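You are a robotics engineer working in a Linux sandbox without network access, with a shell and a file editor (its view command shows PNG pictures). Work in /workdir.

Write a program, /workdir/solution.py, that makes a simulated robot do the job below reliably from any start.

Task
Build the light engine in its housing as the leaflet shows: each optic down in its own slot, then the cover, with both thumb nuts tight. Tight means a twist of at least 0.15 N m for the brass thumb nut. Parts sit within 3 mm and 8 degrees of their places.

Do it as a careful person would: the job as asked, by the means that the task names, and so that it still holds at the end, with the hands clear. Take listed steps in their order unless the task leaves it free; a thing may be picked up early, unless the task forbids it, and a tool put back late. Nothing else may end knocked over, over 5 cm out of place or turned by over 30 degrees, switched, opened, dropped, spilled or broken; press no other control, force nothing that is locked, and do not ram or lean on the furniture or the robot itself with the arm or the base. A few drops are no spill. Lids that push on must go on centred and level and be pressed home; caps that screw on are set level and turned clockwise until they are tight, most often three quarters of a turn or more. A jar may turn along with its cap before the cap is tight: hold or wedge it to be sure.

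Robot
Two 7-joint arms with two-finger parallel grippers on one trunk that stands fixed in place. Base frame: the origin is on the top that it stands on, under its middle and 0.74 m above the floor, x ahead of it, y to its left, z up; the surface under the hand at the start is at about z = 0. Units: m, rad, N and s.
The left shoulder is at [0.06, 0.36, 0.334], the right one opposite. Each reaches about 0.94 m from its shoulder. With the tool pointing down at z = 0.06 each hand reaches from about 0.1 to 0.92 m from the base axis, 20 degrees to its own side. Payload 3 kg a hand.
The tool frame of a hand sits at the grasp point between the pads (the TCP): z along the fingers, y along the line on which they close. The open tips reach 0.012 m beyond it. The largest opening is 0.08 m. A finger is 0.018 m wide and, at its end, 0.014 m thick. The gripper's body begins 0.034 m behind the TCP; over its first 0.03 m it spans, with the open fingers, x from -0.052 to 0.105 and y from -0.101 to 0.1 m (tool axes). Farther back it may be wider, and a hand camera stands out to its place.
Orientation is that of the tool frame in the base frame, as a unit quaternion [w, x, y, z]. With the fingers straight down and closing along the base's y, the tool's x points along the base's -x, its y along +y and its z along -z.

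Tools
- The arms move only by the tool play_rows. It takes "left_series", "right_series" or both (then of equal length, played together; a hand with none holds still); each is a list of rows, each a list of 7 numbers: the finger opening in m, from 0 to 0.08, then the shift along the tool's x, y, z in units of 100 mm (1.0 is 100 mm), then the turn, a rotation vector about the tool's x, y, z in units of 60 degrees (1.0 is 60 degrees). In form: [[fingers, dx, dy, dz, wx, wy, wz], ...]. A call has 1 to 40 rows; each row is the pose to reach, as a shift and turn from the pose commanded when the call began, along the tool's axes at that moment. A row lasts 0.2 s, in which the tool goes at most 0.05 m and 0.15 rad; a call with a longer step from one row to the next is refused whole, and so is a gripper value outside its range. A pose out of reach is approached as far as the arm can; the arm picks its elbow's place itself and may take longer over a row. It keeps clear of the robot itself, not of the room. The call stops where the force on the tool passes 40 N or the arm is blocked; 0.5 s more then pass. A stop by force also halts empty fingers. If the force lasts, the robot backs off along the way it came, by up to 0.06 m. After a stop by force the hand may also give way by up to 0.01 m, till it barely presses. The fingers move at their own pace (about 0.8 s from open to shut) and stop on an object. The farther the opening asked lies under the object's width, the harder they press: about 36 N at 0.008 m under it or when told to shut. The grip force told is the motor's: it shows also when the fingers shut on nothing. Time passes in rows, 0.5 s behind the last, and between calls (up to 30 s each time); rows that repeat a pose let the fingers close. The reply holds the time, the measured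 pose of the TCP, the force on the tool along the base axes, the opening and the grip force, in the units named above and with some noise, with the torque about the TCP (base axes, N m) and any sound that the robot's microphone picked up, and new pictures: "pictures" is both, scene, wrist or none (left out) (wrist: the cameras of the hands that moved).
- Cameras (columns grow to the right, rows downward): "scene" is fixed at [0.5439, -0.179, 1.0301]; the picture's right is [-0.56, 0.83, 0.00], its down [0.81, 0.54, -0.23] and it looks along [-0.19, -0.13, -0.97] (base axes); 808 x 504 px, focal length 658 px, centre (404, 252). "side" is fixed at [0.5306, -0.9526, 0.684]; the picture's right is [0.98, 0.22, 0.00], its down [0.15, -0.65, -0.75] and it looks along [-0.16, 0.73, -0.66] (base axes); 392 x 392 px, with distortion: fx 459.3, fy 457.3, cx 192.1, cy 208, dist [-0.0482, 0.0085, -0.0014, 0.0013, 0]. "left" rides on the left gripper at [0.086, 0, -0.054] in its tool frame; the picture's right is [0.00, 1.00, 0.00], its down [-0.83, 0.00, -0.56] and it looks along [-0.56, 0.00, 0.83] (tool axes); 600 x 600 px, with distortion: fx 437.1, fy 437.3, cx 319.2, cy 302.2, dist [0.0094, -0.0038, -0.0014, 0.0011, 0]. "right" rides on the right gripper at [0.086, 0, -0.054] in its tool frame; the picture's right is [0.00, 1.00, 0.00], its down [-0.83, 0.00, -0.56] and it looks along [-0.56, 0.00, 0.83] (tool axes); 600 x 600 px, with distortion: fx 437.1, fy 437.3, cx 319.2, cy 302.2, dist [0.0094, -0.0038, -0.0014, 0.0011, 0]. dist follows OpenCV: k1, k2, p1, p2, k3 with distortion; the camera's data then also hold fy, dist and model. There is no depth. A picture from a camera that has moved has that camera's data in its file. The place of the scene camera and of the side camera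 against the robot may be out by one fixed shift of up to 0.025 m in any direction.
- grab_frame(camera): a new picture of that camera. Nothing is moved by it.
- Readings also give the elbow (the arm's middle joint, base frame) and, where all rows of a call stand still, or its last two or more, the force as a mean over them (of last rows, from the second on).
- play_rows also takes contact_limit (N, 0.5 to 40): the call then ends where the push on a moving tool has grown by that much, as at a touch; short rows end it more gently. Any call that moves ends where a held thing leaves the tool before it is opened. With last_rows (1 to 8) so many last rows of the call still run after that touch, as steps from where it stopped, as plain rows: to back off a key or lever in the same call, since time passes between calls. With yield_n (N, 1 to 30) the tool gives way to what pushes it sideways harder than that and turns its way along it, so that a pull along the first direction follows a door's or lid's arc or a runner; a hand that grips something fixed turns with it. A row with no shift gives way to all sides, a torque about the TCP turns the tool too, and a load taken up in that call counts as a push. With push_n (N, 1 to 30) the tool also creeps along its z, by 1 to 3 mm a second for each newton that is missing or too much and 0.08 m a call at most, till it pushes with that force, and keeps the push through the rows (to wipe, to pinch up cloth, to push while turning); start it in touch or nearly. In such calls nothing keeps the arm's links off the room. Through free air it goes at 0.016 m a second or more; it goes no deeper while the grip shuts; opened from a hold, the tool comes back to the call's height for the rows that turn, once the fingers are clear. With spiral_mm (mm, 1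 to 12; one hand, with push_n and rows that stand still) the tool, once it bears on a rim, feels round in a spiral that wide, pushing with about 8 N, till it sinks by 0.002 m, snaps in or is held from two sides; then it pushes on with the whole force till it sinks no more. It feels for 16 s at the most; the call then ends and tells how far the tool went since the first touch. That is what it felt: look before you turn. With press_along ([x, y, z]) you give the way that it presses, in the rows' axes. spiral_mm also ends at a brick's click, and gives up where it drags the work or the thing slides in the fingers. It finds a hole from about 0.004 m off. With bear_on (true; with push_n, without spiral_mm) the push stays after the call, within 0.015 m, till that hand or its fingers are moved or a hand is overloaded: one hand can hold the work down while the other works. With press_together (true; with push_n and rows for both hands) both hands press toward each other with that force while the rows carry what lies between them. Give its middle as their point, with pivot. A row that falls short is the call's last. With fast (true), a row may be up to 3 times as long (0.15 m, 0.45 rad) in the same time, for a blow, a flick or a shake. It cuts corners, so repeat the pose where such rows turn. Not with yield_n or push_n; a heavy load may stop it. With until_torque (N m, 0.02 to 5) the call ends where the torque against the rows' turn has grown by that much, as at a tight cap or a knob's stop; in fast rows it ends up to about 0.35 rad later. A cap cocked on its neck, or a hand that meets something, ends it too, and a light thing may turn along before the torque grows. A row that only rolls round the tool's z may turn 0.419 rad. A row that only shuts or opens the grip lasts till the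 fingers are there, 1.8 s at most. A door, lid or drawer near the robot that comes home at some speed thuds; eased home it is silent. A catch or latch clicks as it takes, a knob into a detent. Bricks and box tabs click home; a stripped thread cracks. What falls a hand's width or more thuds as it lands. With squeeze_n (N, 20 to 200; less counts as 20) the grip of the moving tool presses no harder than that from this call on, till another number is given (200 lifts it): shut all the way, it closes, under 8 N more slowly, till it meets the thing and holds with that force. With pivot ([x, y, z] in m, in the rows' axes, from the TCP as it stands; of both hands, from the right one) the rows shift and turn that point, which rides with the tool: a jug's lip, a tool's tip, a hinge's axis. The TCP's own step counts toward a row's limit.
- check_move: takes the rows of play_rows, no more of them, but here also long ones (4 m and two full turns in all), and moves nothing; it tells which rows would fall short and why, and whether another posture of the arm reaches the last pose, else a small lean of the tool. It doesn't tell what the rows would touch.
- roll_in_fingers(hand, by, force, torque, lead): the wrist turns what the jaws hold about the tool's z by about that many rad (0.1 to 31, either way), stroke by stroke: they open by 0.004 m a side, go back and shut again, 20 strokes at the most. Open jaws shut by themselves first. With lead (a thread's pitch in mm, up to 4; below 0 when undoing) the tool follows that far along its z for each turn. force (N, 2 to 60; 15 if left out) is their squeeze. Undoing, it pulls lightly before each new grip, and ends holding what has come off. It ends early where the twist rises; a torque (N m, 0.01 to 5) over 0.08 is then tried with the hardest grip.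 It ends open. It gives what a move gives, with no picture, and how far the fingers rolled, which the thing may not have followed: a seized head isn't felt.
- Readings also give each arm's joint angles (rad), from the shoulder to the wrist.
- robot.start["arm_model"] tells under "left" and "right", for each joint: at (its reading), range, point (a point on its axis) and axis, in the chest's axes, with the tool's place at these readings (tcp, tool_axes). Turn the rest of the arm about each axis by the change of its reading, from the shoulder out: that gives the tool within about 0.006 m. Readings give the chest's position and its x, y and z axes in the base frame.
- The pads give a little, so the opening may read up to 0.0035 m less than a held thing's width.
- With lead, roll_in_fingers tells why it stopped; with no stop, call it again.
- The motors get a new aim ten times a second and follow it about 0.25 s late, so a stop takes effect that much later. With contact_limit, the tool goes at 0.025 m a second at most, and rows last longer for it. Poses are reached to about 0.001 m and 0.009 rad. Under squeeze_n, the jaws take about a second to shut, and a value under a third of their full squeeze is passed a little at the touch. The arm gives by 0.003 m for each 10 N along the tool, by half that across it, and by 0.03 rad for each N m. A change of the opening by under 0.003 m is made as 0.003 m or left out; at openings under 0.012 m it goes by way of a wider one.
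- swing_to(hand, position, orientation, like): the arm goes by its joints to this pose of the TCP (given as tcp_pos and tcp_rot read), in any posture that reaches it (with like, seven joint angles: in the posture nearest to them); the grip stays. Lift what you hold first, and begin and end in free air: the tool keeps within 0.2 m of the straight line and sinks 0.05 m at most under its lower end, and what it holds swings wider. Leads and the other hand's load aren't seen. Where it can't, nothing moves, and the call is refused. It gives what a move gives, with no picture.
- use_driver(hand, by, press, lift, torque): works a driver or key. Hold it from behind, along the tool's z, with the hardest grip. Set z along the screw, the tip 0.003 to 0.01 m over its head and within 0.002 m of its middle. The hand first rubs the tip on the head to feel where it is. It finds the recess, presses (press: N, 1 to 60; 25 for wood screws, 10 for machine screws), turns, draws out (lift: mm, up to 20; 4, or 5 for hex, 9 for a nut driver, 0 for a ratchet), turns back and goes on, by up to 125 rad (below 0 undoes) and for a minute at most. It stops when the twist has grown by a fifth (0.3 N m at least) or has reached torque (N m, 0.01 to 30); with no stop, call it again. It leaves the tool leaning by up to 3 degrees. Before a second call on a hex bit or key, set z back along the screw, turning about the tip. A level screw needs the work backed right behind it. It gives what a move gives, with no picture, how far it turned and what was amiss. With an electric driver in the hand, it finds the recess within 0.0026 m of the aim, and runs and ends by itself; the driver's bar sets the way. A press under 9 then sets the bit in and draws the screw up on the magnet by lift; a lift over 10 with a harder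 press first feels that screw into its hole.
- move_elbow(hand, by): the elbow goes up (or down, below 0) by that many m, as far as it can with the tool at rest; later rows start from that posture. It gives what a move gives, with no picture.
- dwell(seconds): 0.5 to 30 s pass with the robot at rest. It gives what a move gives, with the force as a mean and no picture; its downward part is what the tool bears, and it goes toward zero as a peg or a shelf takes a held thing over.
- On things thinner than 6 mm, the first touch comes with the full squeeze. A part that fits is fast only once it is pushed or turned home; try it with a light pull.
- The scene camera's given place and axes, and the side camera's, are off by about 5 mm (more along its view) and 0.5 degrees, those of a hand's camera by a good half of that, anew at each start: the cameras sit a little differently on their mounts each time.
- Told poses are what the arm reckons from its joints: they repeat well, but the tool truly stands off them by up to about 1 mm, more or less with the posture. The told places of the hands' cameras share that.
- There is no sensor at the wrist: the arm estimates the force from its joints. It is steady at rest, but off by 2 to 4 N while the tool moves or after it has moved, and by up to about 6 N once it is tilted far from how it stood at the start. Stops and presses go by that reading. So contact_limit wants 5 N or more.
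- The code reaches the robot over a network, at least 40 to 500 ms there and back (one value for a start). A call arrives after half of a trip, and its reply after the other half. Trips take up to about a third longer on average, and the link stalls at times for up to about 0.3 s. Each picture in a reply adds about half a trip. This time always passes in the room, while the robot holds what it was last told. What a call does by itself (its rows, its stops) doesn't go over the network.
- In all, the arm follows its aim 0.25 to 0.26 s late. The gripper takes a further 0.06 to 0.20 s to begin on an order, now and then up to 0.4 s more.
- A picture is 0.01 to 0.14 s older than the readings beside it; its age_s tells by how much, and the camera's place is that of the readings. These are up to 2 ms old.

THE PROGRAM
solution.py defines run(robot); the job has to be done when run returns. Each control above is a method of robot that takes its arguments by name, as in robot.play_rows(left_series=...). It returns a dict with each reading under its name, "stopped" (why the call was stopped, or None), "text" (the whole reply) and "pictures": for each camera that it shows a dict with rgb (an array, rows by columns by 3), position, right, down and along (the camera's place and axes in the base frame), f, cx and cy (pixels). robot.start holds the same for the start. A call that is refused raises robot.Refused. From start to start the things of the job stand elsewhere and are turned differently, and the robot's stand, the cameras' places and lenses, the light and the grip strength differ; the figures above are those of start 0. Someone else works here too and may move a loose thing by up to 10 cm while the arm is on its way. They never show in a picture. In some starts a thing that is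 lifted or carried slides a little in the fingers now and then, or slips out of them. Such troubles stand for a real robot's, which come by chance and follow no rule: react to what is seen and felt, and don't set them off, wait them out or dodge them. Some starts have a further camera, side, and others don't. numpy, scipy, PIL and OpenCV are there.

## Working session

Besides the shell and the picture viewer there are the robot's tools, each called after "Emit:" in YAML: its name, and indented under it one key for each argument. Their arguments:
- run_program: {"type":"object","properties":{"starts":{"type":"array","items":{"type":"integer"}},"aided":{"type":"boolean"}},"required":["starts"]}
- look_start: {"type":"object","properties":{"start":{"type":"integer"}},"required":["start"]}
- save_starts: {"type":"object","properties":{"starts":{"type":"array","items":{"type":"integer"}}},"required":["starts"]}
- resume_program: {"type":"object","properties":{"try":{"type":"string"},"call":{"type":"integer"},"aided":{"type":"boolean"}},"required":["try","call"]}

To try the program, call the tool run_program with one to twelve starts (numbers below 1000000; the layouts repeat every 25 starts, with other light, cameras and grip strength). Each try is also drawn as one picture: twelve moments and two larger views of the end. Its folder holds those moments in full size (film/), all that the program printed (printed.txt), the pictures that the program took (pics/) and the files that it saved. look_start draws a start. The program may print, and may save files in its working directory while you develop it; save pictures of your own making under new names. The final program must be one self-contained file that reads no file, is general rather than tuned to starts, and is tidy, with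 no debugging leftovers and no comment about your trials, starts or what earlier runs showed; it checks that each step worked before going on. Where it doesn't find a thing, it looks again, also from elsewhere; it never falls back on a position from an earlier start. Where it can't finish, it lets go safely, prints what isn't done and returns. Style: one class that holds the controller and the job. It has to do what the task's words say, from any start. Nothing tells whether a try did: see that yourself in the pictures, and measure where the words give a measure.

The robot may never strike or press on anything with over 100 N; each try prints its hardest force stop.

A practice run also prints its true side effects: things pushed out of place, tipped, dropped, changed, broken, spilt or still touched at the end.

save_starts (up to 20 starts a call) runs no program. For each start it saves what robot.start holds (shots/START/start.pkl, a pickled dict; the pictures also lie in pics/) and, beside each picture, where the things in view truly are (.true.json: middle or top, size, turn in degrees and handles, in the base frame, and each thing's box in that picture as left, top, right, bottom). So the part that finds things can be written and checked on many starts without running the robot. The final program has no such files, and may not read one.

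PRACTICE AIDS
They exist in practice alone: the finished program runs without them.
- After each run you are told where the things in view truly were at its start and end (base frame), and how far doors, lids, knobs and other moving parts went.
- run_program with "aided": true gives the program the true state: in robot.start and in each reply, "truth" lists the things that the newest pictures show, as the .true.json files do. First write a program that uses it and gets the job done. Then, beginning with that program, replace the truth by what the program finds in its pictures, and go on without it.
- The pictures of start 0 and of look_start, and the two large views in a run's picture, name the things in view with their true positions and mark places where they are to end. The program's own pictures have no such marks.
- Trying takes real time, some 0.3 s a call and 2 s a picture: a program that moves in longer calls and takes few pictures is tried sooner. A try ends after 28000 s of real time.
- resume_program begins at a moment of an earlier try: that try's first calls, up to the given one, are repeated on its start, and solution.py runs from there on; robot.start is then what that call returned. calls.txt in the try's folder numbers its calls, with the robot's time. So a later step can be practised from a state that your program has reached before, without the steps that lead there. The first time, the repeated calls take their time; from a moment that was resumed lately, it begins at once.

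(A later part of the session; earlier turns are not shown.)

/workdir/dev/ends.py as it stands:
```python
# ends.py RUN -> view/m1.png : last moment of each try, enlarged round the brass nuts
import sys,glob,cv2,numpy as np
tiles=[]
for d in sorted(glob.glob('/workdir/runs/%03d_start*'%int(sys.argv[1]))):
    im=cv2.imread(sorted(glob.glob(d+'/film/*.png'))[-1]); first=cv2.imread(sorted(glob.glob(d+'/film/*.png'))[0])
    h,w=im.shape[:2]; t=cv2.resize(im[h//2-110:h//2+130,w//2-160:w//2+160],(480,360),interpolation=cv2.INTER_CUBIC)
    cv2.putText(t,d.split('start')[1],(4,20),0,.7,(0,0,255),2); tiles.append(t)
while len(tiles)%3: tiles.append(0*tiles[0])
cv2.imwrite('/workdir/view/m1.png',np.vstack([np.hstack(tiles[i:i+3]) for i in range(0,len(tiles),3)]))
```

```bash
cd /workdir && python3 dev/ends.py 64; cmp solution.py keep/v10/solution_final.py && echo same; wc -l solution.py; ls runs | tail -15
```

```text
same
2005 solution.py
063_start215
063_start218
063_start223
064_start310
064_start311
064_start312
064_start313
064_start314
064_start315
064_start316
064_start317
064_start318
064_start319
064_start320
064_start321
```

View /workdir/view/m1.png

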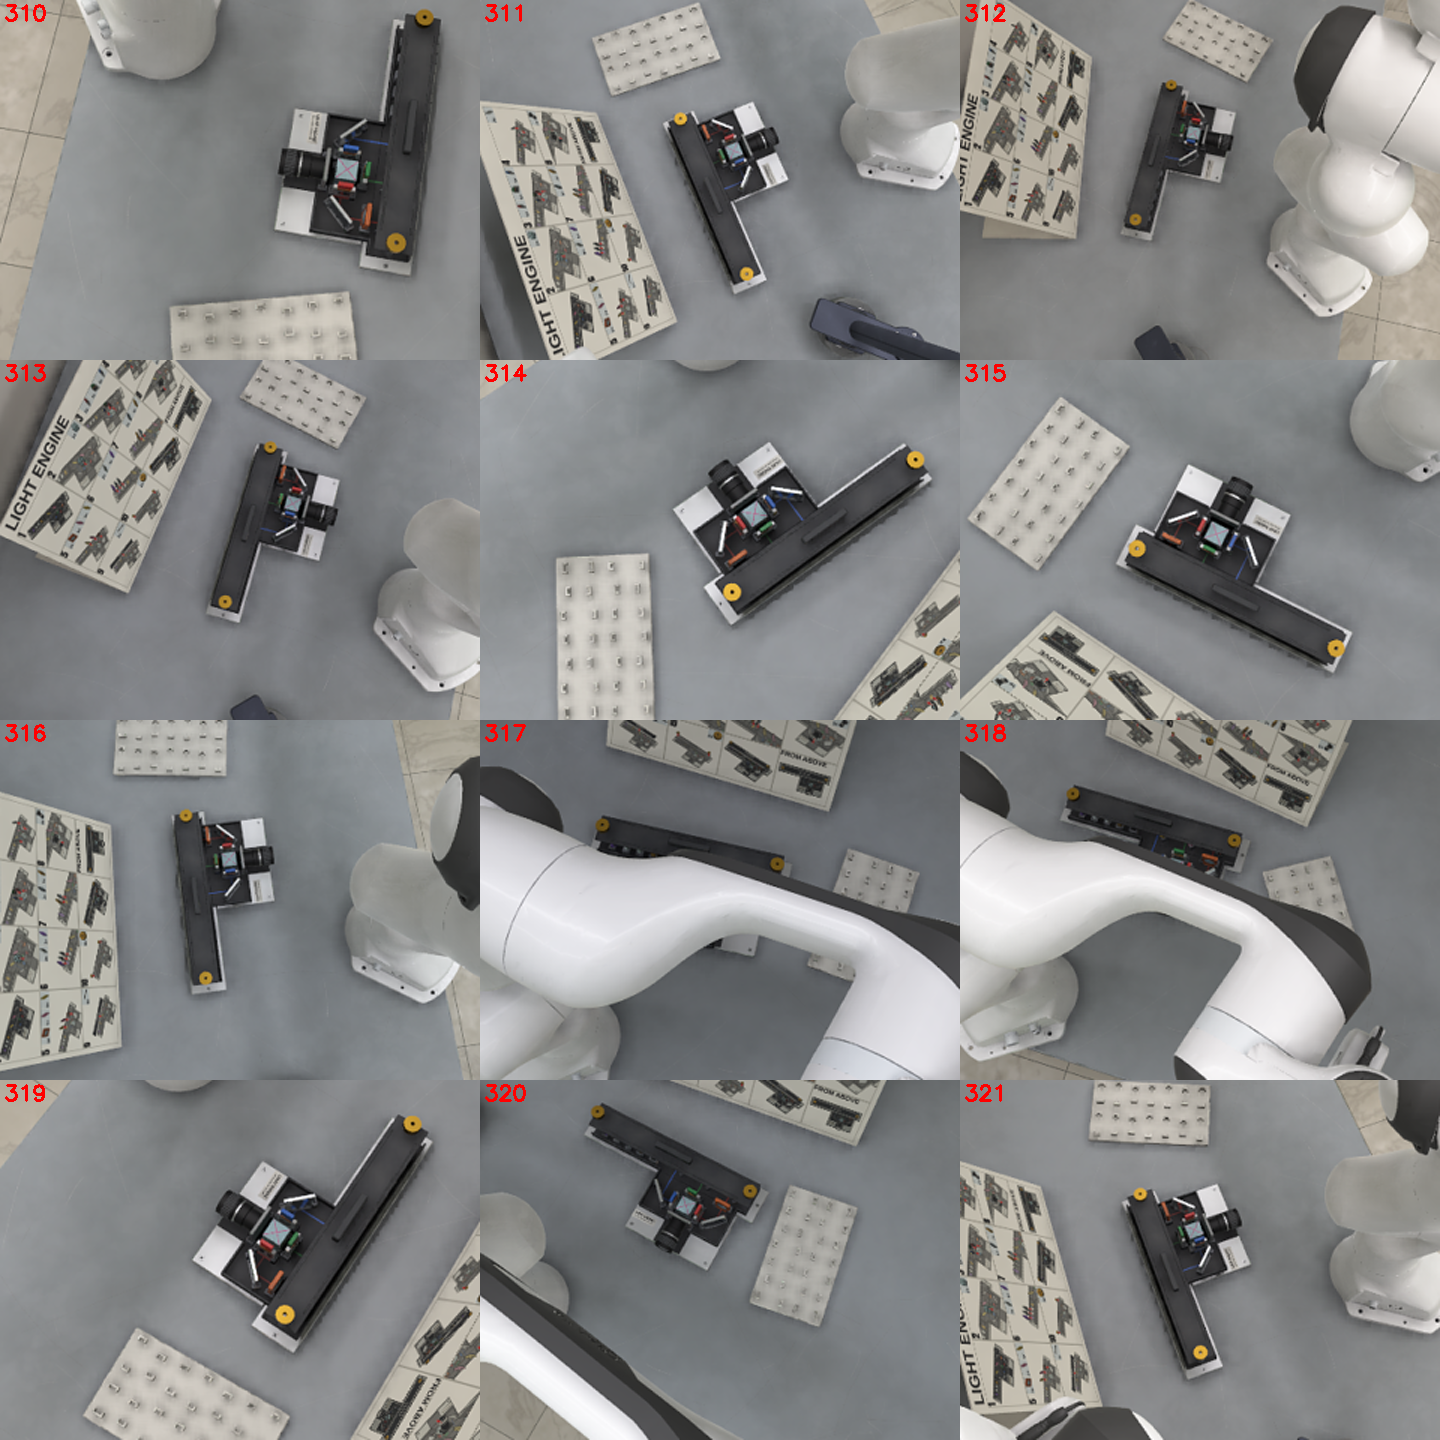

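```bash
cd /workdir && cat dev/ends.py; for s in 310 311 313; do echo "== $s"; tail -30 runs/064_start$s/printed.txt; done
```

```text
# ends.py RUN -> view/m1.png : last moment of each try, enlarged round the brass nuts
import sys,glob,cv2,numpy as np
tiles=[]
for d in sorted(glob.glob('/workdir/runs/%03d_start*'%int(sys.argv[1]))):
    im=cv2.imread(sorted(glob.glob(d+'/film/*.png'))[-1]); first=cv2.imread(sorted(glob.glob(d+'/film/*.png'))[0])
    h,w=im.shape[:2]; t=cv2.resize(im[h//2-110:h//2+130,w//2-160:w//2+160],(480,360),interpolation=cv2.INTER_CUBIC)
    cv2.putText(t,d.split('start')[1],(4,20),0,.7,(0,0,255),2); tiles.append(t)
while len(tiles)%3: tiles.append(0*tiles[0])
cv2.imwrite('/workdir/view/m1.png',np.vstack([np.hstack(tiles[i:i+3]) for i in range(0,len(tiles),3)]))
== 310
Setback: the objective is not where it was.
Setback: the objective slipped out of the fingers.
All optics sit in their slots, the cover is on and both thumb nuts are tight.
== 311
Setback: the objective slipped out of the fingers.
Setback: the arm was stopped while it carried the cover.
All optics sit in their slots, the cover is on and both thumb nuts are tight.
== 313
Setback: the prism slipped out of the fingers.
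Setback: the objective is not where it was.
Setback: the objective is not where it was.
Setback: the fingers did not close on the cover.
Setback: the nut slipped out of the fingers.
Setback: the nut slipped out of the fingers.
Setback: the nut does not come free.
All optics sit in their slots, the cover is on and both thumb nuts are tight.
```

```bash
cd /workdir && ls runs/064_start313; ls runs/064_start313/pics | tail -20; tail -60 runs/064_start313/calls.txt | cut -c1-260
```

```text
calls.txt
film
film.png
pics
printed.txt
solution.py
971_right.json
971_right.png
974_right.json
974_right.png
977_right.json
977_right.png
980_right.json
980_right.png
983_right.json
983_right.png
986_right.json
986_right.png
990_right.json
990_right.png
993_right.json
993_right.png
996_right.json
996_right.png
999_right.json
999_right.png
1276 3107.1 s play_rows
1277 3107.3 s check_move
1278 3110.7 s play_rows
1279 3110.8 s grab_frame
1280 3115.0 s play_rows
1281 3121.1 s roll_in_fingers
1282 3126.0 s play_rows
1283 3126.1 s grab_frame
1284 3134.1 s roll_in_fingers
1285 3138.9 s play_rows
1286 3147.1 s roll_in_fingers
1287 3151.9 s play_rows
1288 3160.0 s roll_in_fingers
1289 3164.9 s play_rows
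1290 3173.0 s roll_in_fingers
1291 3177.8 s play_rows
1292 3186.0 s roll_in_fingers
1293 3190.8 s play_rows
1294 3198.9 s roll_in_fingers
1295 3203.7 s play_rows
1296 3211.9 s roll_in_fingers
1297 3216.7 s play_rows
1298 3216.8 s grab_frame
1299 3225.1 s roll_in_fingers
1300 3230.0 s play_rows
1301 3237.8 s roll_in_fingers
1302 3242.7 s play_rows
1303 3250.8 s roll_in_fingers
1304 3255.7 s play_rows
1305 3263.8 s roll_in_fingers
1306 3268.6 s play_rows
1307 3276.8 s roll_in_fingers
1308 3281.6 s play_rows
1309 3289.8 s roll_in_fingers
1310 3294.6 s play_rows
1311 3302.7 s roll_in_fingers
1312 3307.5 s play_rows
1313 3307.7 s grab_frame
1314 3315.7 s roll_in_fingers
1315 3320.5 s play_rows
1316 3329.8 s roll_in_fingers
1317 3334.7 s play_rows
1318 3344.6 s roll_in_fingers
1319 3349.4 s play_rows
1320 3359.4 s roll_in_fingers
1321 3364.2 s play_rows
1322 3374.7 s roll_in_fingers
1323 3379.5 s play_rows
1324 3398.3 s roll_in_fingers
1325 3402.2 s play_rows
1326 3417.8 s roll_in_fingers
1327 3421.3 s play_rows
1328 3421.4 s grab_frame
1329 3447.1 s roll_in_fingers
1330 3450.7 s play_rows
1331 3450.8 s grab_frame
1332 3452.0 s play_rows
1333 3453.7 s play_rows
1334 3453.9 s check_move
1335 3459.9 s play_rows
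```

View /workdir/runs/064_start313/film.png

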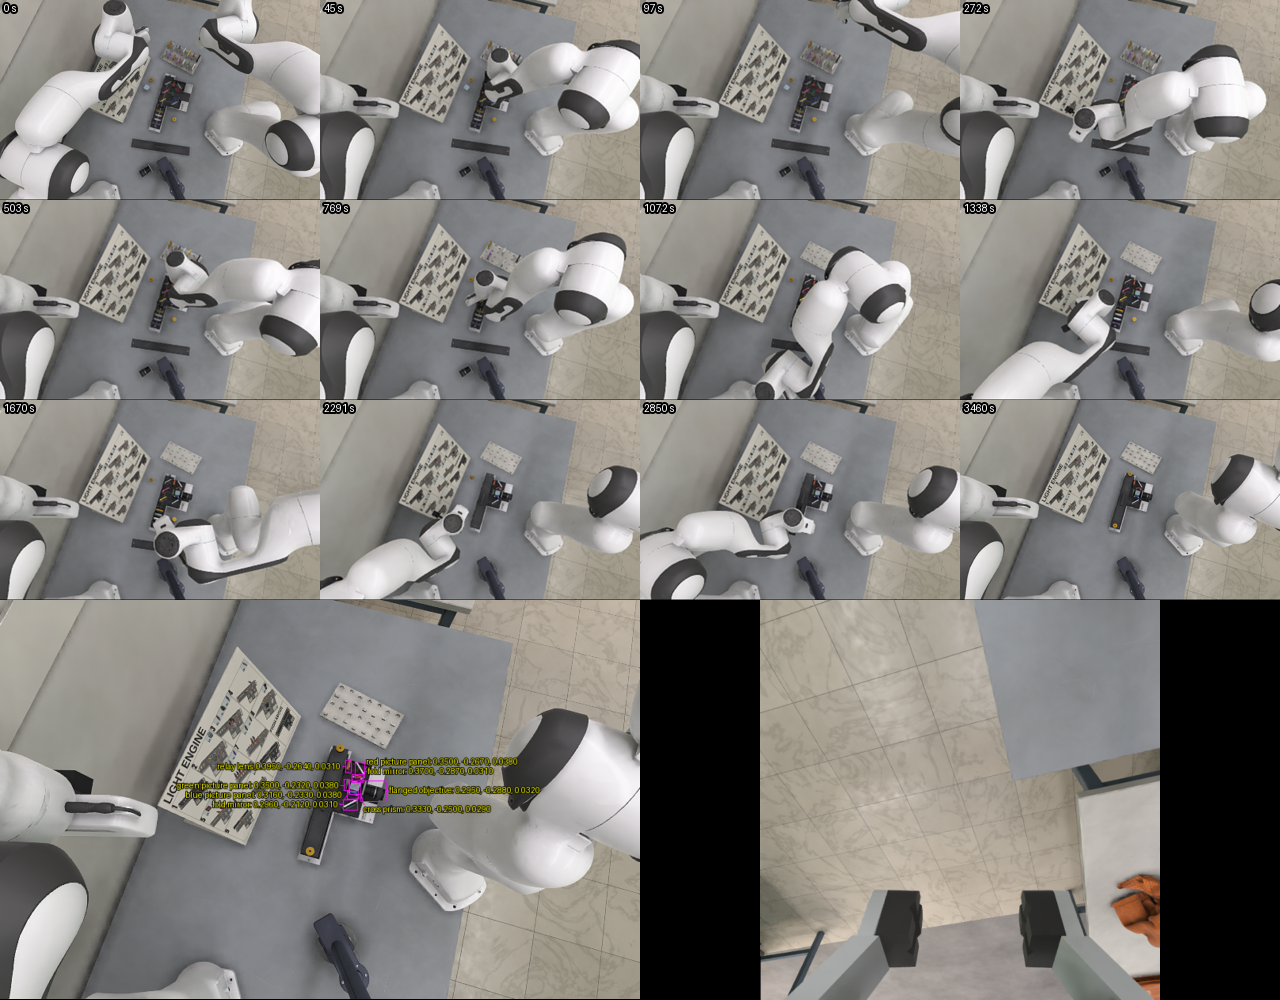

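```bash
cd /workdir && cat > dev/lastnut.py <<'E'
import sys,glob,cv2,os,numpy as np
tiles=[]
for d in sorted(glob.glob('/workdir/runs/%03d_start*'%int(sys.argv[1]))):
    fs=sorted(glob.glob(d+'/pics/*.png'),key=lambda f:int(os.path.basename(f).split('_')[0]))
    fs=[f for f in fs if 'left' in f or 'right' in f]
    f=fs[-1]; im=cv2.imread(f); t=cv2.resize(im[200:560,140:500],(360,360))
    cv2.putText(t,d.split('start')[1]+' '+os.path.basename(f),(4,20),0,.6,(0,0,255),2); tiles.append(t)
while len(tiles)%4: tiles.append(0*tiles[0])
cv2.imwrite('/workdir/view/m2.png',np.vstack([np.hstack(tiles[i:i+4]) for i in range(0,len(tiles),4)]))
E
python3 dev/lastnut.py 64; grep -n "def " solution.py | sed -n 1,200p | grep -i -E "nut|tight|screw|roll"
```

```text
906:def unrolled(joints):
1227:    def unroll(self, arm):
1821:    def rewind(self, arm, nut_pose):
1829:    def roll(self, arm, seat, height, strokes):
1841:    def tighten(self, arm, seat):
```

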